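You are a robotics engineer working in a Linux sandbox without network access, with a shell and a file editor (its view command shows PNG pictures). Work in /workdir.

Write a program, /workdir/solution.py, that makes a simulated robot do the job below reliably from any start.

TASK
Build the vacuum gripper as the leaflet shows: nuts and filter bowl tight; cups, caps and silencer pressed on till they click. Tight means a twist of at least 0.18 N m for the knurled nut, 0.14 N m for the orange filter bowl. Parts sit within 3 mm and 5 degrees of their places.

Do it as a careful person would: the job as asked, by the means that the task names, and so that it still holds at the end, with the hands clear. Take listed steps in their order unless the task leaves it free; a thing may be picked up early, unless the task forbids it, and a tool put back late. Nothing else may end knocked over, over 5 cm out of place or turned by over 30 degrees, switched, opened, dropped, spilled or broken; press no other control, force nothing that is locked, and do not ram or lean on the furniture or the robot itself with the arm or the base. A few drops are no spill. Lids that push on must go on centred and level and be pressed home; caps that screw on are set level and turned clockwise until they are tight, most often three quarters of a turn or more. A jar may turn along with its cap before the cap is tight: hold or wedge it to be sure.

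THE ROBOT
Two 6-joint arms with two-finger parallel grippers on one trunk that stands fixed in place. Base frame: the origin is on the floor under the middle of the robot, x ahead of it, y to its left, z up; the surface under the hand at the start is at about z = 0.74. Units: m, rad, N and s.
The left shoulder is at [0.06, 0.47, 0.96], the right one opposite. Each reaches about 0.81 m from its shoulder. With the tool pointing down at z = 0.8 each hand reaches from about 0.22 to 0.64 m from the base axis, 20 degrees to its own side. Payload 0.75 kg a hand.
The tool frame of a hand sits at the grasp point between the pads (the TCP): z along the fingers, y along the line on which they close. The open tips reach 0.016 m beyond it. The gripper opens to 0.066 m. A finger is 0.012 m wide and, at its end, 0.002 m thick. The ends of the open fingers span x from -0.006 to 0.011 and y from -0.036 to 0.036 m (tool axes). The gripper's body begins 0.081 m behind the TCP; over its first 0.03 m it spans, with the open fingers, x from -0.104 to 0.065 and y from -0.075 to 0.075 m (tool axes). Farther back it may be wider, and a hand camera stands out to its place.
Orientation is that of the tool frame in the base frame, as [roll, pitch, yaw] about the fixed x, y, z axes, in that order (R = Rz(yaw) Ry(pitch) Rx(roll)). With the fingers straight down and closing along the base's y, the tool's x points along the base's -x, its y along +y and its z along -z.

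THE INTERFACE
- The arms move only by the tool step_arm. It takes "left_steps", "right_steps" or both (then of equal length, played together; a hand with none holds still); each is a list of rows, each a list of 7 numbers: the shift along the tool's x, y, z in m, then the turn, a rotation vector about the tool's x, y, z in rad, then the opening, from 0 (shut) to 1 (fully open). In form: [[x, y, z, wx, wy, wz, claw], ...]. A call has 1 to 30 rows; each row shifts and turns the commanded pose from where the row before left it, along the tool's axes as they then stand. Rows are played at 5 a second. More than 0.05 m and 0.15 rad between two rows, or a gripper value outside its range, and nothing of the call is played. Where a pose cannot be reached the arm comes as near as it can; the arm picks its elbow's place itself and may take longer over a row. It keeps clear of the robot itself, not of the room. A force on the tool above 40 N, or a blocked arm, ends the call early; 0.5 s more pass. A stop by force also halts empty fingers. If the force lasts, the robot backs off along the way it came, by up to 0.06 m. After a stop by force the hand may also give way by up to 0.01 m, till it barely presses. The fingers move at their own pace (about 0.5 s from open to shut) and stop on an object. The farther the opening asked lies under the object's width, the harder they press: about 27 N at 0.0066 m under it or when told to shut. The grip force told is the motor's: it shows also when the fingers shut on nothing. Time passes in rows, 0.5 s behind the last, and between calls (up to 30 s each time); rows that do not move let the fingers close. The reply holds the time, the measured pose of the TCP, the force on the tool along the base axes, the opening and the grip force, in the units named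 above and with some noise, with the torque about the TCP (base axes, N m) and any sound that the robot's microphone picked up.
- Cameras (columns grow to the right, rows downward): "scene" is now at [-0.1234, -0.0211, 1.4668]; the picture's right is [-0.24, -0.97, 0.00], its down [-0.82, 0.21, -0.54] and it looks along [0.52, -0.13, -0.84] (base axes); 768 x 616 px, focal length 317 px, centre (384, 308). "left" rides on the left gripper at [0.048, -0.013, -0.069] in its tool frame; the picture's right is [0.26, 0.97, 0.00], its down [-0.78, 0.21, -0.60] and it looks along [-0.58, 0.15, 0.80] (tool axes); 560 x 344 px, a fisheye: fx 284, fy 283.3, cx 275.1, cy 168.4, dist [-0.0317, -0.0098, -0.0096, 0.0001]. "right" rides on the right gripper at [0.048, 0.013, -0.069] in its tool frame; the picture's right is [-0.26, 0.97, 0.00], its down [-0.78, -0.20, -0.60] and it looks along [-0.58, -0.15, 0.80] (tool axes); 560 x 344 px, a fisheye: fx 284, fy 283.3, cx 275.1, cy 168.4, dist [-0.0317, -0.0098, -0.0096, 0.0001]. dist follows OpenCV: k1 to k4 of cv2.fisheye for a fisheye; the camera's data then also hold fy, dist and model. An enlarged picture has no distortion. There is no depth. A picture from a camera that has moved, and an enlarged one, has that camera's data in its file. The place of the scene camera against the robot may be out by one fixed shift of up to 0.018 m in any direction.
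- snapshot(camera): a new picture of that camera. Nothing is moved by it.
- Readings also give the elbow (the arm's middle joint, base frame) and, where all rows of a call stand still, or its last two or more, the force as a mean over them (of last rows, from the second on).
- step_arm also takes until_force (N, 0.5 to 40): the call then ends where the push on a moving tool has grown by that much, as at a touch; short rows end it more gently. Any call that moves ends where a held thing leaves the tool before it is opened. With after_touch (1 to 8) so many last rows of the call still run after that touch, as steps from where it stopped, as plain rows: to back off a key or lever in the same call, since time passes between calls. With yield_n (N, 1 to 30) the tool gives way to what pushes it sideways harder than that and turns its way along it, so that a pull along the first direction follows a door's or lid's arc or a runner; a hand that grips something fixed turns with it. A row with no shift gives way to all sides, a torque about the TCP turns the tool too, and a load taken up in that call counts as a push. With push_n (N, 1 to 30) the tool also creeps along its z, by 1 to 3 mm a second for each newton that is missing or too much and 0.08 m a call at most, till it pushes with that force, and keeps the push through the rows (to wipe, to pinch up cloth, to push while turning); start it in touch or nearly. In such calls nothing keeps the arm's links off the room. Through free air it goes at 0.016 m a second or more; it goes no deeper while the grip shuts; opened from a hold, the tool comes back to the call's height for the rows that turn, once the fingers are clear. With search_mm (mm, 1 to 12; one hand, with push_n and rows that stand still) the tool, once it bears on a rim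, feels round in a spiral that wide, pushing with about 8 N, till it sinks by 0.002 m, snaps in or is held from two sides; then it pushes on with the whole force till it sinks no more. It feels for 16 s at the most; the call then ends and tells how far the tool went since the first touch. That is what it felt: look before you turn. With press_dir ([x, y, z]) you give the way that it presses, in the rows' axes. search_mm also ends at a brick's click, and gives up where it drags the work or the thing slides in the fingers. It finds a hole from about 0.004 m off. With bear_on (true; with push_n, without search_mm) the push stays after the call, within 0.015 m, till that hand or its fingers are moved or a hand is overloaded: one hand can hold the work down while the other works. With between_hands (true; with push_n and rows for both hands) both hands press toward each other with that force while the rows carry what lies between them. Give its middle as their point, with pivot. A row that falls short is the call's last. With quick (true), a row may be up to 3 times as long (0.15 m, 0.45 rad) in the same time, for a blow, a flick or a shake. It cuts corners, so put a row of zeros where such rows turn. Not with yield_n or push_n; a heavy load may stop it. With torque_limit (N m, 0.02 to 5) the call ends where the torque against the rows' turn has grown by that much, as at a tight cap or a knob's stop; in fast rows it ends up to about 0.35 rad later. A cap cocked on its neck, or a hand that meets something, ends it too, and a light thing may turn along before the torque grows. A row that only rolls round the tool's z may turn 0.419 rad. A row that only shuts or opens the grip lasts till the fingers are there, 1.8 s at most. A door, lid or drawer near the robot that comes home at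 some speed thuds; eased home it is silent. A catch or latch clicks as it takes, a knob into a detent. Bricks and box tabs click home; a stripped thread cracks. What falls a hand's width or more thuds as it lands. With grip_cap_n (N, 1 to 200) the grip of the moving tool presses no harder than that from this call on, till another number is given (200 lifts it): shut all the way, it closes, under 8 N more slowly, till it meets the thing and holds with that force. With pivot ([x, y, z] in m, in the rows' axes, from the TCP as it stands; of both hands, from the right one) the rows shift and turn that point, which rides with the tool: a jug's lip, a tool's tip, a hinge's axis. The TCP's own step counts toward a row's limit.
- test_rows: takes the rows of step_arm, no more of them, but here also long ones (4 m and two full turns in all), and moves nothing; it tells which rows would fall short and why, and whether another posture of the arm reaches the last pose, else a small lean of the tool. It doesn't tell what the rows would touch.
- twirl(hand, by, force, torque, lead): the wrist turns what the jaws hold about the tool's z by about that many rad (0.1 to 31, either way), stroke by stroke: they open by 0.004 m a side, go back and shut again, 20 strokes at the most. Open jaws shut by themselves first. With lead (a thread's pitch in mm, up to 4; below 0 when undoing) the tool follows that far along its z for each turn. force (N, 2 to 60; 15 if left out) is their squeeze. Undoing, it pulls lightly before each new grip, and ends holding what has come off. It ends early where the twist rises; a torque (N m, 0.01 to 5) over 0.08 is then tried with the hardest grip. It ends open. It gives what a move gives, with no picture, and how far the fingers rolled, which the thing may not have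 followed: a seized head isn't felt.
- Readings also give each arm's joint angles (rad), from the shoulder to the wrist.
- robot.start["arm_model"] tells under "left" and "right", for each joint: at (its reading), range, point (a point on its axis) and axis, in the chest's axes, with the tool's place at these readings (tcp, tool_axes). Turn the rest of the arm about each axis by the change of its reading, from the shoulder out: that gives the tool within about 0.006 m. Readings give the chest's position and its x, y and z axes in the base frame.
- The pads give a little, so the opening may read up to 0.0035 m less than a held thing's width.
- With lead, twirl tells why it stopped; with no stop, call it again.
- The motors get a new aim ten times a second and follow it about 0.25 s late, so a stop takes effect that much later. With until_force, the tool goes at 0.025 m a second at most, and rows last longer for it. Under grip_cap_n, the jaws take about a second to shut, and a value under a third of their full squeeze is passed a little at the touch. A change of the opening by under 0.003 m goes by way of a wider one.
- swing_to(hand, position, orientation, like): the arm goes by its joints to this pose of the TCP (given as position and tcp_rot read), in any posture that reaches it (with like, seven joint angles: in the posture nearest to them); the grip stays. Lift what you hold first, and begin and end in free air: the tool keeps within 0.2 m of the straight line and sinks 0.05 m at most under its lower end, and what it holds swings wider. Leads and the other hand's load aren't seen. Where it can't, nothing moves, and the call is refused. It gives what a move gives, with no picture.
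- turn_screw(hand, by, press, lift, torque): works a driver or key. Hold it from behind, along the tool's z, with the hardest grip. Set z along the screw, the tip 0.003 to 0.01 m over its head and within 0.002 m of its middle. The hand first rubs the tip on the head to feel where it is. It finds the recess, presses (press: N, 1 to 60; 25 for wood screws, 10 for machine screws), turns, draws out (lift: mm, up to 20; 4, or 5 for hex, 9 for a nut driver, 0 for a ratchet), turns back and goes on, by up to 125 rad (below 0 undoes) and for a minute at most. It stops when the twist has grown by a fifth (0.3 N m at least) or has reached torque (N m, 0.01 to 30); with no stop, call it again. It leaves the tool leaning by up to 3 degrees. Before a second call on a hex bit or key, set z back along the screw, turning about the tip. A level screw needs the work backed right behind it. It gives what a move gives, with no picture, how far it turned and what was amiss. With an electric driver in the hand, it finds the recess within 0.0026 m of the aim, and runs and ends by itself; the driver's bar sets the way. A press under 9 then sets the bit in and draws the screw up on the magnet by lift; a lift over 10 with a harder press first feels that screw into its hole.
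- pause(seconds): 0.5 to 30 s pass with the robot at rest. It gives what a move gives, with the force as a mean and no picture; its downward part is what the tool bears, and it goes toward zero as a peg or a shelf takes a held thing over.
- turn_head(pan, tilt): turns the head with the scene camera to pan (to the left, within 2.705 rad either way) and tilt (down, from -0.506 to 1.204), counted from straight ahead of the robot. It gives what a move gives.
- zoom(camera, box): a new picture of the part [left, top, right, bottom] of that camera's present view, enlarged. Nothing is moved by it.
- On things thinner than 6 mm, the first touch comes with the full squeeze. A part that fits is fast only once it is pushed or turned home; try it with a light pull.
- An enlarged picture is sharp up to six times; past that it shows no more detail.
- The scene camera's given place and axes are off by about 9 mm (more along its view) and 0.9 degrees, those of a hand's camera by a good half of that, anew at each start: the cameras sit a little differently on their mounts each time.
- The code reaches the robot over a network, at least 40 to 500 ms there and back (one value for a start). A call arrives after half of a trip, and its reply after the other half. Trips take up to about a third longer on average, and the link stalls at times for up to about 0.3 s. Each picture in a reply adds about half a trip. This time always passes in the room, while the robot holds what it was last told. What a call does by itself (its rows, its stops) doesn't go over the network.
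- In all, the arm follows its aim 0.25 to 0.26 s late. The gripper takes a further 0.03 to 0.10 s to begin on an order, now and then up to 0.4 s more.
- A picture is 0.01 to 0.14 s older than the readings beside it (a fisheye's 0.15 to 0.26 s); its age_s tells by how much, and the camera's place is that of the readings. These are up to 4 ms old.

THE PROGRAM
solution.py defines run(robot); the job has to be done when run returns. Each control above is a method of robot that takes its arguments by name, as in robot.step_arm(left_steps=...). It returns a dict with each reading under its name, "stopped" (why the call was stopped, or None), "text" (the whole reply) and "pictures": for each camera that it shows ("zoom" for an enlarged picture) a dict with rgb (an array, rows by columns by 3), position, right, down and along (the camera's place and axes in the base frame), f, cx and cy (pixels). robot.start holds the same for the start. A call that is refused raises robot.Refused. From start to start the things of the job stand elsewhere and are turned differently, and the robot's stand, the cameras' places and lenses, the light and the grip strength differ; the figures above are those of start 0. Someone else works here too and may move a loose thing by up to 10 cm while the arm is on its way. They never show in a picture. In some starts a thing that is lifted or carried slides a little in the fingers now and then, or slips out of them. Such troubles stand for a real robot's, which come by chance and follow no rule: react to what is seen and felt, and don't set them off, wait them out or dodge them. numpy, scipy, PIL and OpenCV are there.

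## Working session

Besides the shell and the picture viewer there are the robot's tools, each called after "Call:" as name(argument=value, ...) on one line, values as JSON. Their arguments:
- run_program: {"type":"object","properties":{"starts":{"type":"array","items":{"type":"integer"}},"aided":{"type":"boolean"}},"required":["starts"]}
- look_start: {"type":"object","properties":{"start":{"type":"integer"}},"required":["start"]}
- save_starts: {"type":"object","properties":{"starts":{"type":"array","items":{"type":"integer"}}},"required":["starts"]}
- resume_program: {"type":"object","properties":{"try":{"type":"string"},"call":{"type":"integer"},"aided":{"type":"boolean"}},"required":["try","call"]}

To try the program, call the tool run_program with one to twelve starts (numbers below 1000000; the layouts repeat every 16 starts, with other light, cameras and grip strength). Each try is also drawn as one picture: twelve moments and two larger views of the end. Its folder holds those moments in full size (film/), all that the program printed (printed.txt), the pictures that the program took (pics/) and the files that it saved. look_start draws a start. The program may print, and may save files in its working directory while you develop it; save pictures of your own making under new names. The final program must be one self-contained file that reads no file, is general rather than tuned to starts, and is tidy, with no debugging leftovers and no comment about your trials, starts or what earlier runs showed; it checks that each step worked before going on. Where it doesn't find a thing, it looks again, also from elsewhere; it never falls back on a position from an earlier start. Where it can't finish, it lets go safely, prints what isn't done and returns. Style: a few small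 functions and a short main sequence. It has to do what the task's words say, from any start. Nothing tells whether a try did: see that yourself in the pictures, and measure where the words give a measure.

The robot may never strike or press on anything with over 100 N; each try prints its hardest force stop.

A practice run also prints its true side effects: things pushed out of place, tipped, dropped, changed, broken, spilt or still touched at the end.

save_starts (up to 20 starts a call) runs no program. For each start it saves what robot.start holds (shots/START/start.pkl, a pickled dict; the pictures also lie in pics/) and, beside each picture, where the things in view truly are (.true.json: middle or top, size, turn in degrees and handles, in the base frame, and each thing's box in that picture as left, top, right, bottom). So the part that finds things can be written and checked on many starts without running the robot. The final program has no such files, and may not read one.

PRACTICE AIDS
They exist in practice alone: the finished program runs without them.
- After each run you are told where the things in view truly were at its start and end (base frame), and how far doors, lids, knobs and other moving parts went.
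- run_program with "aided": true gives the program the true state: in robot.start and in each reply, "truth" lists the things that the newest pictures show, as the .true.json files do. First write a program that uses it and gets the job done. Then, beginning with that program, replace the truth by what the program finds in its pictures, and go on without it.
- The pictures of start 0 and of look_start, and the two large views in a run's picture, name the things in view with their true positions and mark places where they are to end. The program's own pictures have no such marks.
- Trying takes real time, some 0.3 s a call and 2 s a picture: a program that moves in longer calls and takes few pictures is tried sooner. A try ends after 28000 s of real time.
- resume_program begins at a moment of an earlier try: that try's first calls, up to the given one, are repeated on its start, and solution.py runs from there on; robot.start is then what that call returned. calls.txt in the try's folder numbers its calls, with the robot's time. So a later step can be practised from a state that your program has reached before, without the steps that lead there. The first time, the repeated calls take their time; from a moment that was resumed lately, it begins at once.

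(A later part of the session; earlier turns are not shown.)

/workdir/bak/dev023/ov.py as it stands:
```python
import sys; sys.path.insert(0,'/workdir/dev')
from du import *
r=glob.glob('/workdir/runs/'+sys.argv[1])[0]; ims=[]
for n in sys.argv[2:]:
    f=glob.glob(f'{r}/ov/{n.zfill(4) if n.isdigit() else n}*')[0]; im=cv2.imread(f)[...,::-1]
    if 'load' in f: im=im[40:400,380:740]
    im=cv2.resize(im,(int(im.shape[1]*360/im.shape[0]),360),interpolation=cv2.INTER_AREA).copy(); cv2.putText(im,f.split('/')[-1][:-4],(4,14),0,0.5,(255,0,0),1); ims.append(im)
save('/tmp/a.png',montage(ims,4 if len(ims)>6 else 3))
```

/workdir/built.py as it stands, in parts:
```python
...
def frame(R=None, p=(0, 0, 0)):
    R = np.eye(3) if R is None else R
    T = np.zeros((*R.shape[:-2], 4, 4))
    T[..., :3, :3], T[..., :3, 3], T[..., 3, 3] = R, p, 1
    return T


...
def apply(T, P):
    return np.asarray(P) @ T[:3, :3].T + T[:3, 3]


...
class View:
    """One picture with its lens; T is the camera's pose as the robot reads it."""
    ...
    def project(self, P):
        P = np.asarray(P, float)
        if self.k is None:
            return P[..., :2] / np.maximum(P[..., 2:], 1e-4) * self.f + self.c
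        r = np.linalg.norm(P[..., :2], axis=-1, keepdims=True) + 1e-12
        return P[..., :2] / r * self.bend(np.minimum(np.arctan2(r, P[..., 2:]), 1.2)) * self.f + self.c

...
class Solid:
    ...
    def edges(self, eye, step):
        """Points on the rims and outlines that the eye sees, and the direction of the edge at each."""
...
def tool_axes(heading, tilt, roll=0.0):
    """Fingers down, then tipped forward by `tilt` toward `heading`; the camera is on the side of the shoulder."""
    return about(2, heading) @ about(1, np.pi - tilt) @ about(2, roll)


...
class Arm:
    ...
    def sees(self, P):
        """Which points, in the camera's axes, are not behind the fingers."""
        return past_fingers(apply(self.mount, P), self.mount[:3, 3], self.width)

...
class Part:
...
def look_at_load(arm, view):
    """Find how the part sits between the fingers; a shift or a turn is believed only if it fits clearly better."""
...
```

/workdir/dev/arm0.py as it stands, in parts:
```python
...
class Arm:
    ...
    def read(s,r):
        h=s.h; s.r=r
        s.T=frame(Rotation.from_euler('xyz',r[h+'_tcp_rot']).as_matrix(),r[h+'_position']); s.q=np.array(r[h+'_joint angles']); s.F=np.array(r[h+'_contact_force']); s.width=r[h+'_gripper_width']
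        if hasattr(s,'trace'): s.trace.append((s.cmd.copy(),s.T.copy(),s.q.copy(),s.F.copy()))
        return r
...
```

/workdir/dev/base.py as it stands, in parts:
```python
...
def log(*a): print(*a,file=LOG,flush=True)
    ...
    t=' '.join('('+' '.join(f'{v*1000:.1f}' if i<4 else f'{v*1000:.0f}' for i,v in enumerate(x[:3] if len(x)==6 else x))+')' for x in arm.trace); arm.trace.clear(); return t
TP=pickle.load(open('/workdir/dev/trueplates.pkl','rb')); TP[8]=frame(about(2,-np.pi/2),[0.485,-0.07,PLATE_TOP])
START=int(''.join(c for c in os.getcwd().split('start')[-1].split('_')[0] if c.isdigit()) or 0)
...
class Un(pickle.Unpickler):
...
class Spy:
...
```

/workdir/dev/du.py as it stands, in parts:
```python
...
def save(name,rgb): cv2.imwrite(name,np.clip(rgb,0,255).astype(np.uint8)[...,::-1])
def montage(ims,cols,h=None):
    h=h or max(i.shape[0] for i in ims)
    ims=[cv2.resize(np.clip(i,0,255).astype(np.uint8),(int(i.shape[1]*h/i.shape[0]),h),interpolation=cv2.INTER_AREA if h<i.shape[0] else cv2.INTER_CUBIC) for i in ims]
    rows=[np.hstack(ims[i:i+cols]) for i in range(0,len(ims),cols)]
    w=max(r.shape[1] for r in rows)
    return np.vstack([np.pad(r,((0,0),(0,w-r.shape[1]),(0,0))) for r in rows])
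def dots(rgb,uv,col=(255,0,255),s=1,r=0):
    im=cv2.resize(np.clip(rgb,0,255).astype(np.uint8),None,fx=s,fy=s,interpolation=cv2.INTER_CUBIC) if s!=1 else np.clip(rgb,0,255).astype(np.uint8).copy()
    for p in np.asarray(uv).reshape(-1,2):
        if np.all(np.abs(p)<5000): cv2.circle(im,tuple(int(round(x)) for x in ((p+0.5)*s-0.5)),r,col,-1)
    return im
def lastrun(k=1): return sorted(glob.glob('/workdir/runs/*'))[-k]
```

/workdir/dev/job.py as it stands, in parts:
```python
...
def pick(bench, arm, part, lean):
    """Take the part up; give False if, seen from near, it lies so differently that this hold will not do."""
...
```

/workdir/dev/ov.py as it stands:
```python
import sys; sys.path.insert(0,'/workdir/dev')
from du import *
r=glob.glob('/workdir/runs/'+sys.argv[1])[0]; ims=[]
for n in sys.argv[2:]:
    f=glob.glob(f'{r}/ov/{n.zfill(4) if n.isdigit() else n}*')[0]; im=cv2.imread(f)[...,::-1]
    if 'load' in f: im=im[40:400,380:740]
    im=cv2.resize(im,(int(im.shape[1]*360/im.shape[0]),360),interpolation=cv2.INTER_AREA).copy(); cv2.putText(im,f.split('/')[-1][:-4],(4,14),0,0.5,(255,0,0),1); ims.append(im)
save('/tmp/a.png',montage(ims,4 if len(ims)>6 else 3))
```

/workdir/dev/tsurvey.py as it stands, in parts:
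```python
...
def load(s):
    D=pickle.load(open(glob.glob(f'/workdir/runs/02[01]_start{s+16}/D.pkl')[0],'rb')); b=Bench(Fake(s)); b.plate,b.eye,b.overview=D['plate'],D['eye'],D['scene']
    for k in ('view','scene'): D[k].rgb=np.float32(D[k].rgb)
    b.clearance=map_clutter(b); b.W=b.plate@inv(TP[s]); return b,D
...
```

View /tmp/a.png

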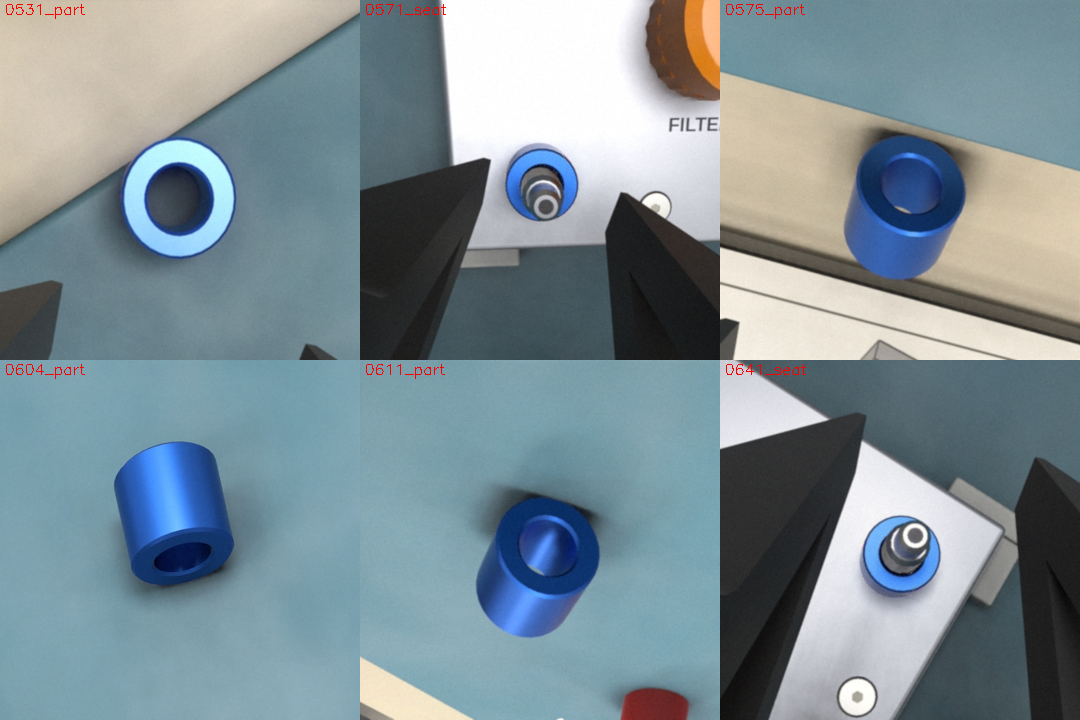

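```bash
cd /workdir; grep -n -E "screw|height by count|TROUBLE" runs/023_start1/log.txt | head -40; awk '/screw filter bowl/{f=1} f&&/stroke|seat view|height by/{print} /height by count/{if(f&&c++>0)exit}' runs/023_start1/log.txt | cut -c1-260 | head -60
```

```text
40:TROUBLE 126 the filter cartridge is not down on its seat 
47:TROUBLE 144 the filter cartridge is not where it was 
55:TROUBLE 166 the filter cartridge is not where it was 
60:TROUBLE 180 there is no hold on the filter cartridge 
65:TROUBLE 195 there is no hold on the filter cartridge 
98:298 582 screw filter bowl right 8 lean 0.6
120:  height by count 0.53
135:TROUBLE 446 the spacer is not down on its seat 
204:679 1229 screw nut right 14 lean 0.5
232:  height by count 0.06
247:847 1525 screw nut left 8 lean 0.5
294:  height by count -0.0
309:1092 1912 screw nut left 18 lean 0.4
331:  height by count 0.22
346:1236 2180 screw nut right 24 lean 0.2
364:  height by count 0.26
482:TROUBLE 1606 the cup is not down on its seat 
  seat view 0.75 [ 0.02 -0.03  4.47] | true foot [-27.96   1.08   4.5 ] err [-0.06 -1.05  0.17] tilt 0 yaw -139.0
  stroke 7 twist -0.02 32.8 (0.08 -0.7 xy0.9 z-2 F21) open -0.5 back [-4.9  5.3  2.4]
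  stroke 7 twist 0.04 32.8 (0.13 -0.0 xy1.3 z2 F23) open 0.2 back [-2.7  3.6  0.6]
  stroke 7 twist 0.15 32.8 (0.08 0.1 xy1.1 z-0 F24) open 0.0 back [-1.3  1.2 -0.3]
  stroke 7 twist 0.13 32.0 (0.04 0.4 xy1.2 z-1 F22) open 0.2 back [-1.4  0.2  1. ]
  stroke 7 twist 0.15 32.6 (0.07 -0.1 xy2.2 z1 F13) open -0.1 back [ 0.9 -1.   1.2]
  stroke 7 twist 0.14 32.8 (0.07 0.0 xy1.7 z-0 F13) open 0.2 back [ 0.6 -0.6 -1.6]
  stroke 7 twist 0.2 32.6 (0.09 0.1 xy1.4 z-2 F20) open 0.0 back [-0.6 -0.1  0.3]
  stroke 7 twist 0.18 32.2 (0.09 0.0 xy1.8 z-1 F12) open 0.2 back [-0.3  0.7  1.2]
  stroke 7 twist -0.01 32.8 (0.09 0.1 xy1.4 z-0 F15) open 0.3 back [-0.1 -0.5 -0.4]
  stroke 7 twist 0.19 32.6 (0.06 -0.2 xy2.3 z-1 F16) (0.07 0.0 xy1.7 z-1 F13) (0.07 0.2 xy1.9 z-1 F16) open -0.1 back [-0.5 -0.  -1. ]
  stroke 7 twist -0.01 32.0 (0.03 -0.8 xy1.6 z-2 F16) (0.11 -0.2 xy1.6 z-2 F15) (0.08 -0.4 xy1.5 z-2 F14) open -0.1 back [-0.9 -0.2  0. ]
  stroke 7 twist 0.02 32.8 (0.01 -0.2 xy1.9 z-1 F23) (0.04 -0.3 xy1.7 z-1 F15) (0.12 -0.0 xy1.6 z-1 F14) open 0.3 back [ 2.  -0.9  0.9]
  stroke 7 twist -0.02 32.8 (0.02 -0.0 xy1.3 z-0 F19) (0.05 0.4 xy1.2 z0 F20) (0.06 0.2 xy1.0 z0 F17) open 0.5 back [0.5 0.9 0.8]
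  stroke 7 twist 0.18 32.0 (0.06 -0.2 xy0.8 z-0 F15) (0.08 0.4 xy0.6 z-0 F20) (0.06 0.2 xy0.4 z-0 F18) open -0.0 back [-0.3  0.6 -0.4]
  stroke 7 twist 0.03 32.4 (0.03 -0.5 xy1.3 z-1 F14) (0.04 0.5 xy1.3 z-1 F22) (0.12 0.1 xy1.3 z-1 F17) open 0.4 back [-0.8 -0.5  1. ]
  stroke 7 twist 0.05 32.8 (0.06 -0.2 xy2.1 z1 F21) (0.04 0.3 xy1.8 z1 F12) (0.10 -0.1 xy1.6 z1 F12) open 0.2 back [ 1.5 -1.2 -1.3]
  stroke 7 twist 0.19 32.4 (0.06 -0.3 xy1.8 z-2 F15) (0.07 0.3 xy1.5 z-2 F21) (0.11 0.6 xy1.4 z-2 F14) open 0.7 back [ 1.4 -1.7  0. ]
  stroke 7 twist 0.17 32.2 (0.02 -0.7 xy1.3 z-0 F16) (0.09 0.3 xy0.9 z0 F19) (0.10 -0.1 xy0.9 z0 F13) open 0.1 back [-1.5  1.8 -0.3]
  height by count 0.53
  seat view 0.8 [-0.15 -0.39  0.49] | true foot [-27.96   0.08   0.5 ] err [ 0.33 -0.29  0.19] tilt 0 yaw 11.0
  seat view 1.0 [ 0.55 -0.41  2.53] | true foot [-73.98  38.05   0.  ] err [-0.59  0.52  2.53] tilt 0 yaw -96.0
  seat view 1.0 [0.1  0.01 2.  ] | true foot [75.02 38.14  0.  ] err [-0.03 -0.03  2.  ] tilt 0 yaw -178.0
  seat view 0.99 [ 0.48 -0.23  1.73] | true foot [-73.93 -37.95   0.  ] err [-0.82  0.43  1.73] tilt 0 yaw 26.0
  seat view 0.97 [-0.61  0.3   1.83] | true foot [ 75.07 -37.86   0.  ] err [-0.38 -0.78  1.83] tilt 180 yaw 180.0
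  seat view 0.86 [-0.3   0.01  9.18] | true foot [75.02 38.14 25.  ] err [-0.05 -0.44  0.18] tilt 0 yaw 6.0
  seat view 0.83 [ 0.03 -0.16  9.19] | true foot [75.02 38.14 25.  ] err [ 0.13 -0.11  0.19] tilt 0 yaw 6.0
  stroke 13 twist 0.07 25.4 (0.05 -0.0 xy1.2 z-1 F18) open -0.2 back [-0.4  5.3  2.8]
  stroke 13 twist 0.18 25.6 (0.11 0.2 xy2.4 z3 F19) open -0.1 back [-1.1  1.2  1.1]
  stroke 13 twist 0.16 25.7 (0.07 0.4 xy1.0 z1 F17) open 0.3 back [-0.5  2.4 -0.4]
  stroke 13 twist 0.22 25.7 (0.08 0.7 xy1.8 z-0 F18) open 0.6 back [ 0.7 -1.1 -0.7]
  stroke 13 twist 0.25 25.4 (0.14 -0.1 xy0.9 z-1 F17) open 0.3 back [-0.8  1.5  0.9]
  stroke 13 twist 0.26 25.4 (0.06 0.4 xy1.2 z-0 F14) open 0.1 back [ 0.5  0.1 -0.2]
  stroke 13 twist 0.19 25.7 (0.08 0.6 xy0.9 z-1 F22) open 0.2 back [-0.6 -0.1 -0.3]
  stroke 13 twist 0.21 25.7 (0.11 0.0 xy1.5 z-1 F16) open 0.4 back [ 0.8 -0.4  0.3]
  stroke 13 twist 0.15 25.2 (0.09 0.6 xy0.7 z-0 F19) open 0.4 back [-0.6  0.3  0.9]
  stroke 13 twist 0.03 25.6 (0.12 0.4 xy0.7 z-0 F16) open 0.2 back [-0.4  0.3 -0.1]
  stroke 13 twist 0.25 25.7 (0.07 0.3 xy1.0 z-1 F16) open 0.5 back [-0.2 -1.1 -1.3]
  stroke 13 twist 0.22 25.6 (0.07 0.1 xy1.4 z-2 F16) open 0.6 back [ 0.   0.5 -0.1]
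  stroke 13 twist 0.0 25.4 (0.09 0.4 xy0.8 z-1 F20) open 0.3 back [-0.2 -0.3  0.2]
  stroke 13 twist -0.05 25.7 (0.09 0.3 xy0.6 z-1 F16) open 0.4 back [ 0.5 -0.   0.6]
  stroke 13 twist 0.19 25.7 (0.05 0.4 xy1.0 z-0 F17) open 0.1 back [ 1.3  0.5 -0.6]
  stroke 13 twist 0.19 25.2 (0.06 0.6 xy1.3 z-1 F20) open 0.3 back [ 0.3 -0.1  0.8]
  stroke 13 twist -0.02 25.6 (0.11 0.4 xy1.3 z-1 F16) open 0.5 back [ 0.1 -1.2  0. ]
  stroke 13 twist 0.23 25.7 (0.05 -0.3 xy2.2 z-1 F17) (0.00 -0.0 xy2.2 z-1 F11) (0.09 0.6 xy1.9 z-0 F13) (0.12 0.6 xy1.9 z-0 F16) (0.11 0.5 xy1.7 z-0 F14) open 0.2 back [-1.2  0.4 -1.7]
  stroke 13 twist 0.01 25.7 (0.08 -0.3 xy1.2 z-2 F12) (-0.01 -0.0 xy1.3 z-2 F13) (0.07 0.4 xy1.5 z-2 F17) (0.05 0.5 xy1.3 z-2 F18) (0.13 -0.0 xy1.3 z-2 F20) open 0.2 back [ 1.1 -1.2  0.6]
  stroke 13 twist -0.06 25.2 (0.05 -0.3 xy1.1 z0 F16) (0.01 0.5 xy1.5 z0 F9) (0.07 0.9 xy1.2 z0 F17) (0.08 0.5 xy0.9 z0 F15) (0.08 0.3 xy0.8 z0 F15) open 0.5 back [-0.6  0.3  0.2]
  stroke 13 twist -0.07 25.6 (0.06 -0.4 xy1.0 z-1 F14) (0.05 -0.0 xy1.2 z-1 F13) (0.04 0.2 xy1.1 z-1 F11) (0.13 -0.2 xy0.7 z-1 F14) (0.09 -0.4 xy0.7 z-1 F16) open -0.3 back [-0.7  0.6 -0.3]
  stroke 13 twist 0.04 25.7 (0.07 -0.4 xy0.5 z-1 F12) (0.01 0.1 xy0.9 z-1 F11) (-0.05 0.8 xy1.1 z-1 F8) (0.15 0.1 xy1.0 z-1 F17) (0.13 0.0 xy1.0 z-1 F16) open 0.2 back [ 0.1 -0.2 -0.4]
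  stroke 3 twist 0.29 25.6 (0.37 -1.6 xy0.8 z-0 F16) open -1.3 back [ 0.8 -0.1  0.6]
  stroke 3 twist 0.45 25.7 (0.51 -2.0 xy3.3 z0 F22) open -1.9 back [ 0.2 -0.  -0. ]
  height by count 0.06
```

```bash
cd /workdir; sed -n 440,505p runs/023_start1/log.txt | cut -c1-230 | grep -v "plate view\|moved"; for s in 0 3 10; do echo == $s; grep -E "over seat" runs/023_start$s/log.txt | tail -5 | cut -c1-160; done
```

```text
  over seat [ 73.2 -38.3  54.8] | true foot [ 74.07 -35.86  56.  ] err [-0.88 -2.46 -1.24] tilt 6 yaw -99.0
  enter (1.1 -0.1 -15.6 17.8 3) (0.2 0.3 -13.5 14.8 2) (-0.5 -0.2 -10.2 11.8 3) (0.4 0.6 -5.3 8.8 5) (-0.9 -0.6 -6.3 5.8 1) (-0.6 -0.3 -5.3 2.8 7) (-0.7 -0.4 -5.2 -0.2 10) (-1.0 -0.8 -5.0 -3.2 13)
  NOT IN [-0.96 -0.8  -8.98]
  over seat [ 75.  -38.4  47. ] | true foot [ 75.07 -35.86  48.  ] err [-0.06 -2.47 -1.01] tilt 7 yaw -99.0
  enter (1.9 1.4 -6.4 10.0 3) (0.3 0.2 -6.4 7.0 -2) (-0.3 0.6 -5.4 4.0 6) (-1.1 -0.1 -5.1 1.0 11) (-2.3 -0.7 -4.8 -2.0 12)
  NOT IN [-2.29 -0.74 -8.81]
  over seat [ 74.7 -36.7  48.6] | true foot [ 75.07 -34.86  50.  ] err [-0.26 -1.81 -1.41] tilt 7 yaw -100.0
  enter (0.9 1.6 -9.2 11.6 2) (-0.6 -0.1 -8.5 8.6 0) (-0.7 -0.3 -5.2 5.6 6) (-0.7 -0.7 -5.1 2.6 7) (-1.5 -0.9 -4.8 -0.4 11) (-2.9 -1.8 -4.7 -3.4 10)
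  NOT IN [-2.88 -1.77 -8.71]
  load view [0.42 0.34 0.35] [-0.1   0.09  0.05] [ 0.01 -0.01  0.  ]
  over seat [ 73.3 -34.4  48.1] | true foot [ 74.07 -32.86  49.  ] err [-0.73 -1.59 -0.91] tilt 9 yaw -99.0
  enter (-0.7 1.8 -7.8 11.1 -2) (-0.4 1.0 -6.1 8.1 -2) (-0.0 0.2 -5.7 5.1 6) (-0.6 -0.7 -5.5 2.1 8) (-1.1 -1.2 -5.3 -0.9 11)
  NOT IN [-1.07 -1.24 -9.29]
  over seat [ 73.5 -38.4  49.7] | true foot [ 74.07 -37.86  51.  ] err [-0.52 -0.62 -1.28] tilt 10 yaw -99.0
  enter (0.2 0.8 -10.4 12.7 0) (0.8 -0.5 -9.6 9.7 3) (1.1 0.0 -5.6 6.7 6) (0.5 -0.8 -5.5 3.7 4) (-0.8 -1.4 -5.1 0.7 11) (-1.1 -1.8 -5.0 -2.3 10)
  NOT IN [-1.12 -1.75 -9.  ]
  over seat [ 73.1 -38.2  46.6] | true foot [ 74.07 -36.86  48.  ] err [-1.01 -1.31 -1.4 ] tilt 11 yaw -99.0
  enter (1.3 0.2 -6.2 9.6 -3) (1.5 -0.3 -6.3 6.6 -2) (0.0 -0.9 -5.4 3.6 6) (-0.4 -1.0 -5.3 0.6 9) (-1.3 -1.7 -5.3 -2.4 12)
  NOT IN [-1.28 -1.73 -9.32]
  over seat [ 75.9 -36.7  48. ] | true foot [ 76.07 -35.85  49.  ] err [-0.18 -0.96 -1.01] tilt 12 yaw -99.0
  enter (-0.1 1.3 -9.2 11.0 1) (-0.5 0.3 -6.2 8.0 1) (-0.9 0.1 -5.0 5.0 -0) (-1.3 -0.5 -4.8 2.0 10) (-1.6 -0.8 -4.8 -1.0 8) (-2.7 -1.5 -4.2 -4.0 11)
  NOT IN [-2.7  -1.49 -8.22]
  load view [0.31 0.29 0.54] [-5.65  0.42 -1.75] [  0.03 -12.96   0.01]
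  over seat [ 76.2 -39.3  48.2] | true foot [ 75.07 -33.86  49.  ] err [ 0.47 -2.7  -1.15] tilt 14 yaw -99.0
  enter (0.4 -0.8 -9.6 11.1 -4) (0.1 0.5 -8.4 8.1 -2) (0.5 1.4 -5.5 5.1 5) (-0.9 -0.1 -5.4 2.1 7) (-1.5 -0.5 -5.1 -0.9 8) (-1.8 -1.2 1.0 -3.9 6)
  home [-3.37 -1.77  1.09]  (0.1 -1.1 -12.5 11.0 2) (0.1 -1.1 -12.2 9.0 5) (-0.2 -1.1 -11.8 7.0 8) (-0.4 -1.1 -11.0 5.0 9) (-0.5 -1.0 -10.3 3.0 12) (-0.6 -1.1 -9.5 1.0 12) (-1.8 -1.5 -9.0 -1.0 13) (-1.9 -1.5 -9.0 -3.0 14) (-2.3 -1
  seat view 0.89 [-0.02 -0.35 -0.37] | true foot [ 74.07 -35.86  30.  ] err [ 1.34 -2.16 -0.37] tilt 0 yaw -101.0
TROUBLE 1606 the cup is not down on its seat 
  plate slid 0.79 [ 2.31  0.89 -0.01 -0.09 -0.03  0.17]
  fitted filter cartridge False 0.0
  fitted filter bowl True 0.76
  fitted spacer False 0.99
  fitted spacer False 0.68
  fitted spacer False 1.0
  fitted spacer False 0.97
  fitted nut False 0.99
  fitted nut False 0.93
  fitted nut True 0.99
  fitted nut True 0.68
  fitted cap True 0.85
  fitted cap True 0.84
  fitted silencer True 0.93
  fitted cup True 0.77
  fitted cup True 0.78
stock 15 2 [('cup', 0, 1.0)]
1617 2810 cup right -0.6 final [ 290.81 -114.38] [-75. -38.] 0.9
  part view 0.74 [-2.79 -1.09  0.37] [ 0. -0.  1.] [ 0. -0.  1.] | true foot [ 290.12 -111.72  -18.  ] err [ 1.75 -5.46 -0.08] tilt 0 yaw 172.0
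  straddle (1.0 1.4 2.2) (1.3 1.1 -8.7 9.8 4) (-0.5 -0.3 -1.8 2.8 4) (0.7 -0.2 0.6 1.0 3)
  width 0.038 held [ 0.05 -0.2  10.88]
  load view [0.86 0.8  0.7 ] [ 0.09 -0.19  0.15] [-0.02 -0.01 -0.01]
== 0
  over seat [29.9  0.3 24.5] 
  over seat [76.1 39.  52.2] | true foot [75.09 40.26 52.  ] err [ 0.97 -1.32  0.22] tilt 0 yaw -165.0
  over seat [-75.1  38.9  53.4] | true foot [-76.91  41.18  54.  ] err [ 1.77 -2.26 -0.57] tilt 0 yaw 77.0
  over seat [ 76.8 -38.9  51.7] | true foot [ 76.13 -36.74  51.  ] err [ 0.56 -2.14  0.69] tilt 0 yaw -180.0
  over seat [-75.  -36.2  51.1] | true foot [-75.87 -34.81  51.  ] err [ 0.77 -1.39  0.14] tilt 1 yaw 112.0
== 3
  over seat [28.2  1.3 21.9] 
  over seat [75.7 37.9 51.4] | true foot [75.96 38.11 52.  ] err [-0.34 -0.15 -0.64] tilt 0 yaw 161.0
  over seat [-77.1  40.4  53.8] | true foot [-78.04  40.99  54.  ] err [ 0.91 -0.77 -0.24] tilt 1 yaw 173.0
  over seat [ 76.7 -38.9  53.1] | true foot [ 76.02 -38.89  53.  ] err [0.56 0.07 0.12] tilt 2 yaw -110.0
  over seat [-73.4 -39.3  50.7] | true foot [-73.98 -38.01  51.  ] err [ 0.51 -1.23 -0.33] tilt 1 yaw -93.0
== 10
  over seat [76.7 39.1 55.3] | true foot [75.98 40.25 55.  ] err [ 0.76 -1.18  0.31] tilt 0 yaw -46.0
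  over seat [73.  38.1 47.7] | true foot [72.98 39.24 48.  ] err [ 0.13 -1.26 -0.26] tilt 4 yaw -46.0
  over seat [-73.9  33.4  53.3] | true foot [-74.02  34.12  53.  ] err [ 0.07 -0.69  0.28] tilt 1 yaw 117.0
  over seat [ 75.5 -39.8  53.2] | true foot [ 75.04 -38.75  54.  ] err [ 0.49 -1.12 -0.77] tilt 0 yaw -68.0
  over seat [-72.3 -42.2  51.4] | true foot [-72.96 -40.88  52.  ] err [ 0.55 -1.31 -0.59] tilt 0 yaw 79.0
```

```bash
cd /workdir; sed -n 425,441p runs/023_start1/log.txt | cut -c1-230; ls runs/023_start1/ov | awk '$1>"1480"' | tr '\n' ' '; ls runs/023_start1/pics | tail -30 | tr '\n' ' '; ls runs/023_start1/cp | tail -5; grep -h -B0 -A1 -E "width 0.03[6-9]" runs/023_start*/log.txt | grep -v "^--" | paste - - | cut -c1-200
```

```text
  width 0.038 held [0.3  0.34 8.45]
  load view [0.81 0.76 0.64] [0.81 0.26 0.09] [ 0.03 -0.02  0.01]
  plate view 0.77 [-0.5  -0.23 -0.16] [-0.13 -0.28 -0.02]
  moved 0.1
  over seat [-74.7  38.7  52.7] | true foot [-74.98  41.05  53.  ] err [ 0.34 -2.45 -0.26] tilt 1 yaw -166.0
  enter (-0.6 -0.7 -14.6 15.7 3) (0.1 -0.4 -11.9 12.7 -2) (1.4 -1.3 -5.7 9.7 3) (-1.0 0.2 -4.7 6.7 3) (-1.2 0.3 -4.9 3.7 -2) (-1.5 1.0 -4.1 0.7 7) (-1.0 0.7 -1.1 -2.3 4) (-0.9 0.4 -0.1 -3.3 2)
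   # 1499 step_arm {}  | heard: snap
  home [-0.33 -0.34  0.39] heard: snap (-0.1 -0.3 -13.8 12.1 0) (-0.3 -0.3 -12.7 10.1 5) (-0.3 -0.3 -11.0 8.1 5) (-0.3 -0.3 -9.6 6.1 6)
1502 2656 cup right -0.1 final [340.52 -26.81] [ 75. -38.] 0.0
  part view 0.83 [-1.11 -0.05  0.07] [ 0. -0.  1.] [0. 0. 1.] | true foot [340.06 -25.69 -18.  ] err [ 0.5  -2.23 -0.41] tilt 0 yaw -152.0
  straddle (1.8 1.0 2.1) (1.1 0.7 1.3) (0.2 0.9 -11.5 10.7 4) (-1.0 1.2 -3.4 3.7 4) (-0.5 -1.0 -0.1 0.3 3)
  width 0.038 held [ 0.6   1.48 11.31]
  load view [0.5  0.43 0.33] [ 0.04 -0.08  0.19] [-0.02 -0.   -0.  ]
  plate view 0.84 [ 0.68 -0.4   0.25] [ 0.23  0.05 -0.19]
  moved 0.05
  over seat [ 73.2 -38.3  54.8] | true foot [ 74.07 -35.86  56.  ] err [-0.88 -2.46 -1.24] tilt 6 yaw -99.0
  enter (1.1 -0.1 -15.6 17.8 3) (0.2 0.3 -13.5 14.8 2) (-0.5 -0.2 -10.2 11.8 3) (0.4 0.6 -5.3 8.8 5) (-0.9 -0.6 -6.3 5.8 1) (-0.6 -0.3 -5.3 2.8 7) (-0.7 -0.4 -5.2 -0.2 10) (-1.0 -0.8 -5.0 -3.2 13)
1482_load.jpg 1487_plate.jpg 1508_part.jpg 1518_load.jpg 1521_plate.jpg 1532_plate.jpg 1540_plate.jpg 1549_load.jpg 1549_plate.jpg 1557_plate.jpg 1566_plate.jpg 1574_plate.jpg 1583_load.jpg 1583_plate.jpg 1604_plate.jpg 1606_seat.jpg 1617_stock.jpg 1620_part.jpg 1629_load.jpg 1633_plate.jpg 1647_part.jpg 1657_load.jpg 1660_plate.jpg 1684_stock.jpg 712_right.json 712_right.png 716_right.json 716_right.png 731_right.json 731_right.png 733_zoom.json 733_zoom.png 736_right.json 736_right.png 738_zoom.json 738_zoom.png 865_right.json 865_right.png 867_zoom.json 867_zoom.png 872_zoom.json 872_zoom.png 882_left.json 882_left.png 887_left.json 887_left.png 903_left.json 903_left.png 905_zoom.json 905_zoom.png 909_left.json 909_left.png 911_zoom.json 911_zoom.png 1502_cup.pkl
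1617_cup.pkl
1617_stock.pkl
1644_cup.pkl
1684_stock.pkl
  width 0.0382 held [ 0.16 -0.25 11.13]	  load view [0.85 0.8  0.63] [-0.06 -0.25  0.3 ] [-0.02 -0.   -0.  ]
  width 0.0382 held [ 0.15  1.03 10.21]	  load view [0.88 0.82 0.72] [ 0.02 -0.24 -0.25] [-0.03  0.01 -0.01]
  width 0.0378 held [-0.16 -0.1  11.17]	  load view [0.6  0.55 0.34] [-0.17 -0.2   0.28] [-0.02  0.01 -0.  ]
  width 0.0382 held [ 0.27 -0.16 10.27]	  load view [0.73 0.68 0.59] [-0.03 -0.22  0.37] [-0.02  0.01 -0.  ]
  width 0.0376 held [-0.61  0.41 10.27]	  load view [0.91 0.85 0.47] [ 0.79 -0.24 -0.59] [-0.02  0.   -0.02]
  width 0.038 held [-2.46  0.33  9.51]	  load view [0.58 0.52 0.42] [-0.41  0.    0.27] [-0.05  0.01  0.02]
  width 0.038 held [0.3  0.34 8.45]	  load view [0.81 0.76 0.64] [0.81 0.26 0.09] [ 0.03 -0.02  0.01]
  width 0.038 held [ 0.6   1.48 11.31]	  load view [0.5  0.43 0.33] [ 0.04 -0.08  0.19] [-0.02 -0.   -0.  ]
  width 0.038 held [ 0.05 -0.2  10.88]	  load view [0.86 0.8  0.7 ] [ 0.09 -0.19  0.15] [-0.02 -0.01 -0.01]
  width 0.0382 held [0.04 0.05 9.92]	  load view [0.84 0.79 0.69] [ 0.18 -0.2  -0.03] [-0.01  0.01 -0.  ]
  width 0.0381 held [ 0.72  0.02 10.97]	  load view [0.81 0.76 0.65] [ 0.04 -0.29 -0.06] [-0.03 -0.   -0.  ]
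  width 0.0378 held [-0.48  0.22 10.63]	  load view [0.86 0.79 0.7 ] [-0.03 -0.24  0.12] [-0.03 -0.   -0.02]
  width 0.0381 held [-1.81 -0.29 10.13]	  load view [0.83 0.77 0.62] [ 0.27 -0.32  0.42] [-0.03 -0.   -0.  ]
  width 0.0379 held [ 0.93  0.06 10.  ]	  load view [0.89 0.83 0.74] [-0.53 -0.26  0.39] [-0.04  0.03 -0.01]
  width 0.0377 held [-0.63  0.91  9.33]	  load view [0.63 0.57 0.47] [ 0.25 -0.3  -0.12] [-0.04 -0.    0.01]
  width 0.0384 held [1.42 0.85 9.84]	  load view [0.59 0.53 0.42] [-1.03  0.1   0.46] [ 0.01  0.08 -0.01]
  width 0.0381 held [-1.16  0.24 11.95]	  load view [0.86 0.8  0.61] [ 0.09 -0.19  0.15] [-0.03 -0.   -0.  ]
  width 0.0377 held [-1.15 -0.37 10.18]	  load view [0.86 0.79 0.69] [-0.16 -0.26  0.07] [-0.02  0.01 -0.01]
```

```bash
cd /workdir; cat dev/du.py; cat > dev/tload.py <<'EOF'
"""Offline: refit the first load picture of each pick."""
import sys,os,re,glob,json,pickle
sys.path.insert(0,'/workdir/dev'); os.makedirs('/tmp/t_start0',exist_ok=True); os.chdir('/tmp/t_start0')
import base,du,look
from job import *
class R: start=None; Refused=Exception
base.SPY.append(base.Spy(R))
out=[]
look.log=lambda *a: out.append(a); look.show=lambda *a: None
def cases(kinds):
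    for run in sorted(glob.glob('/workdir/runs/'+sys.argv[1]+'*')):
        L=open(run+'/log.txt').read().split('\n'); loads=sorted(int(os.path.basename(f)[:4]) for f in glob.glob(run+'/ov/*_load.jpg'))
        b=base.Un(open(sorted(glob.glob(run+'/cp/*_cup.pkl')+glob.glob(run+'/cp/*_cartridge.pkl'))[0],'rb')).load()
        for i,l in enumerate(L):
            m=re.match(r'(\d+) \d+ (.*) (left|right) (\S+) final',l)
            if m and m[2].split()[-1] in kinds:
                nxt=L[i+1:i+9]; w=[x for x in nxt if x.startswith('  width')]; t=[x for x in nxt if 'over seat' in x]
                if not w or not t: continue
                n=min(k for k in loads if k>int(m[1])); kind=[k for k in KINDS if k.name==m[2]][0]
                arm=copy.copy(b.arms[m[3]=='right']); arm.width=float(w[0].split()[1]); h=np.array(w[0].split('[')[1][:-1].split(),float)*MM
                Rr=tool_axes(0,float(m[4])); arm.held=frame(Rr.T,h*[1,0,1])@frame(None,-UP*kind.hold); arm.load=Part(kind,None); arm.last_view=None
                f=glob.glob(f'{run}/pics/*{n}_{m[3]}.png'); f=[x for x in f if int(os.path.basename(x).split('_')[0])==n][0]
                pic=json.load(open(f[:-4]+'.json')); pic['rgb']=cv2.imread(f)[...,::-1]
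                yield os.path.basename(run),n,arm,View(pic),h,t[0].split('err')[-1],m[4]
ims=[]
for run,n,arm,view,h,t,lean in cases(sys.argv[2].split(',')):
    out.clear(); look.look_at_load(arm,view); print(run,n,lean,(h*1000).round(1),*out[-1][1:],'|',t)
    T=inv(arm.mount)@arm.held; P=apply(T,arm.load.kind.solid.edges(inv(T)[:3,3],MM)[0]); P=P[arm.sees(P)]
    ims.append(du.dots(view.rgb,view.project(P),(255,0,255),2)[20:420,380:780])
du.save('/tmp/a.png',du.montage([cv2.resize(i,(300,300),interpolation=cv2.INTER_AREA) for i in ims[:20]],5))
EOF
cat runs/023_start1/pics/1518_right.json | head -c 700; echo; python3 dev/tload.py 023 cup
```

```text
import sys,json,glob,pickle,cv2,numpy as np
sys.path.insert(0,'/workdir/dev')
np.set_printoptions(precision=2,suppress=True,linewidth=170)
def loadpic(base):
    d=json.load(open(base+'.json')); d['rgb']=cv2.imread(base+'.png')[...,::-1].copy(); return d
def save(name,rgb): cv2.imwrite(name,np.clip(rgb,0,255).astype(np.uint8)[...,::-1])
def montage(ims,cols,h=None):
    h=h or max(i.shape[0] for i in ims)
    ims=[cv2.resize(np.clip(i,0,255).astype(np.uint8),(int(i.shape[1]*h/i.shape[0]),h),interpolation=cv2.INTER_AREA if h<i.shape[0] else cv2.INTER_CUBIC) for i in ims]
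    rows=[np.hstack(ims[i:i+cols]) for i in range(0,len(ims),cols)]
    w=max(r.shape[1] for r in rows)
    return np.vstack([np.pad(r,((0,0),(0,w-r.shape[1]),(0,0))) for r in rows])
def dots(rgb,uv,col=(255,0,255),s=1,r=0):
    im=cv2.resize(np.clip(rgb,0,255).astype(np.uint8),None,fx=s,fy=s,interpolation=cv2.INTER_CUBIC) if s!=1 else np.clip(rgb,0,255).astype(np.uint8).copy()
    for p in np.asarray(uv).reshape(-1,2):
        if np.all(np.abs(p)<5000): cv2.circle(im,tuple(int(round(x)) for x in ((p+0.5)*s-0.5)),r,col,-1)
    return im
def lastrun(k=1): return sorted(glob.glob('/workdir/runs/*'))[-k]
cat: runs/023_start1/pics/1518_right.json: No such file or directory
Traceback (most recent call last):
  File "/workdir/dev/tload.py", line 26, in <module>
    for run,n,arm,view,h,t,lean in cases(sys.argv[2].split(',')):
                                   ~~~~~^^^^^^^^^^^^^^^^^^^^^^^^
  File "/workdir/dev/tload.py", line 22, in cases
    f=glob.glob(f'{run}/pics/*{n}_{m[3]}.png'); f=[x for x in f if int(os.path.basename(x).split('_')[0])==n][0]
                                                  ~~~~~~~~~~~~~~~~~~~~~~~~~~~~~~~~~~~~~~~~~~~~~~~~~~~~~~~~~~~^^^
IndexError: list index out of range
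```

```bash
cd /workdir; for s in 0 1 3 10; do ls runs/023_start$s/pics | wc -l; ls runs/023_start$s/pics | sort -n | tail -2; done; du -sh runs/023*; df -h /workdir | tail -1; python3 dev/ov.py 023_start1 1482_load 1518_load 1549_load 1583_load 1629_load 1657_load
```

```text
312
1395_zoom.json
1395_zoom.png
404
1754_zoom.json
1754_zoom.png
284
1367_zoom.json
1367_zoom.png
256
1297_zoom.json
1297_zoom.png
857M	runs/023_start0
1.2G	runs/023_start1
683M	runs/023_start10
809M	runs/023_start3
/dev/vda        252G  7.6G   74G  10% /
```

View /tmp/a.png

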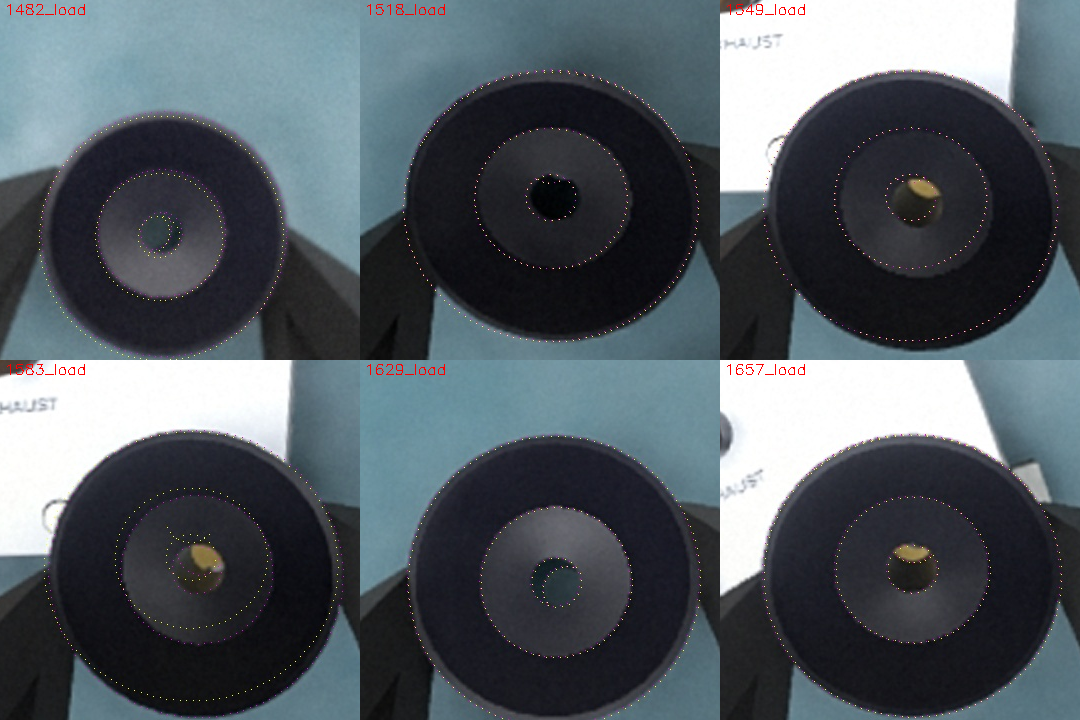

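```bash
cd /workdir; du -sh runs/023_start1/* | sort -h | tail -4; python3 - <<'EOF'
s=open('/workdir/dev/tload.py').read()
s=s.replace("""f=glob.glob(f'{run}/pics/*{n}_{m[3]}.png'); f=[x for x in f if int(os.path.basename(x).split('_')[0])==n][0]""",
"""ref=cv2.resize(cv2.imread(f'{run}/ov/{n:04d}_load.jpg'),(140,86),interpolation=cv2.INTER_AREA)*1.0
                f=min((x for x in glob.glob(f'{run}/pics/*_{m[3]}.png') if n-5<int(os.path.basename(x).split('_')[0])<n*1.1+30),key=lambda x:abs(cv2.resize(cv2.imread(x),(140,86),interpolation=cv2.INTER_AREA)-ref).mean())""")
open('/workdir/dev/tload.py','w').write(s)
EOF
python3 dev/tload.py 023 cup
```

```text
2.3M	runs/023_start1/film
28M	runs/023_start1/ov
82M	runs/023_start1/pics
1.1G	runs/023_start1/cp
023_start0 1205 -0.1 [ 0.2 -0.2 11.1] [0.86 0.79 0.63] [-0.06 -0.25  0.3 ] [-0.02 -0.   -0.  ] |  [ 0.97 -1.32  0.22] tilt 0 yaw -165.0
023_start0 1238 -0.4 [ 0.2  1.  10.2] [0.88 0.83 0.72] [ 0.02 -0.23 -0.27] [-0.03  0.01 -0.01] |  [ 1.77 -2.26 -0.57] tilt 0 yaw 77.0
023_start0 1269 0.0 [-0.2 -0.1 11.2] [0.59 0.55 0.34] [-0.16 -0.2   0.25] [-0.02  0.01  0.  ] |  [ 0.56 -2.14  0.69] tilt 0 yaw -180.0
023_start0 1296 -0.2 [ 0.3 -0.2 10.3] [0.73 0.68 0.58] [-0.03 -0.23  0.4 ] [-0.02  0.01 -0.  ] |  [ 0.77 -1.39  0.14] tilt 1 yaw 112.0
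023_start1 1440 0.4 [-2.5  0.3  9.5] [0.58 0.52 0.42] [-0.39 -0.01  0.16] [-0.05 -0.01  0.02] |  [ 0.53 -1.91 -0.83] tilt 0 yaw -9.0
023_start1 1482 -0.5 [0.3 0.3 8.4] [0.81 0.75 0.65] [0.8  0.26 0.09] [ 0.03 -0.02  0.01] |  [ 0.34 -2.45 -0.26] tilt 1 yaw -166.0
023_start1 1518 -0.1 [ 0.6  1.5 11.3] [0.5  0.45 0.35] [ 0.05 -0.11  0.2 ] [-0.03 -0.   -0.  ] |  [-0.88 -2.46 -1.24] tilt 6 yaw -99.0
023_start1 1629 -0.6 [ 0.  -0.2 10.9] [0.87 0.81 0.71] [ 0.07 -0.2   0.17] [-0.02 -0.01 -0.01] |  [ 1.41 -2.6   0.12] tilt 0 yaw -68.0
023_start1 1657 -0.2 [0.  0.  9.9] [0.84 0.78 0.68] [ 0.19 -0.21 -0.02] [-0.01  0.01 -0.  ] |  [ 1.36 -2.87 -0.49] tilt 1 yaw -101.0
023_start10 1100 -0.1 [ 0.7  0.  11. ] [0.81 0.76 0.66] [ 0.03 -0.29  0.01] [-0.03  0.   -0.  ] |  [ 0.76 -1.18  0.31] tilt 0 yaw -46.0
023_start10 1142 -0.5 [-0.5  0.2 10.6] [0.85 0.79 0.69] [-0.04 -0.23  0.09] [-0.03 -0.   -0.02] |  [ 0.07 -0.69  0.28] tilt 1 yaw 117.0
023_start10 1176 0.0 [-1.8 -0.3 10.1] [0.81 0.76 0.65] [ 0.28 -0.31  0.33] [-0.03 -0.02  0.  ] |  [ 0.49 -1.12 -0.77] tilt 0 yaw -68.0
023_start10 1205 -0.3 [ 0.9  0.1 10. ] [0.89 0.83 0.74] [-0.53 -0.26  0.4 ] [-0.04  0.03 -0.01] |  [ 0.55 -1.31 -0.59] tilt 0 yaw 79.0
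023_start3 1177 0.2 [-0.6  0.9  9.3] [0.63 0.57 0.47] [ 0.24 -0.31 -0.09] [-0.04 -0.    0.01] |  [-0.34 -0.15 -0.64] tilt 0 yaw 161.0
023_start3 1211 0.5 [1.4 0.8 9.8] [0.43 0.53 0.43] [-1.23  0.12  0.95] [ 0.01  0.05 -0.01] |  [ 0.91 -0.77 -0.24] tilt 1 yaw 173.0
023_start3 1244 0.0 [-1.2  0.2 12. ] [0.85 0.79 0.62] [ 0.08 -0.18  0.12] [-0.03 -0.01  0.  ] |  [0.56 0.07 0.12] tilt 2 yaw -110.0
023_start3 1271 -0.5 [-1.2 -0.4 10.2] [0.86 0.79 0.69] [-0.17 -0.26  0.07] [-0.02  0.   -0.01] |  [ 0.51 -1.23 -0.33] tilt 1 yaw -93.0
```

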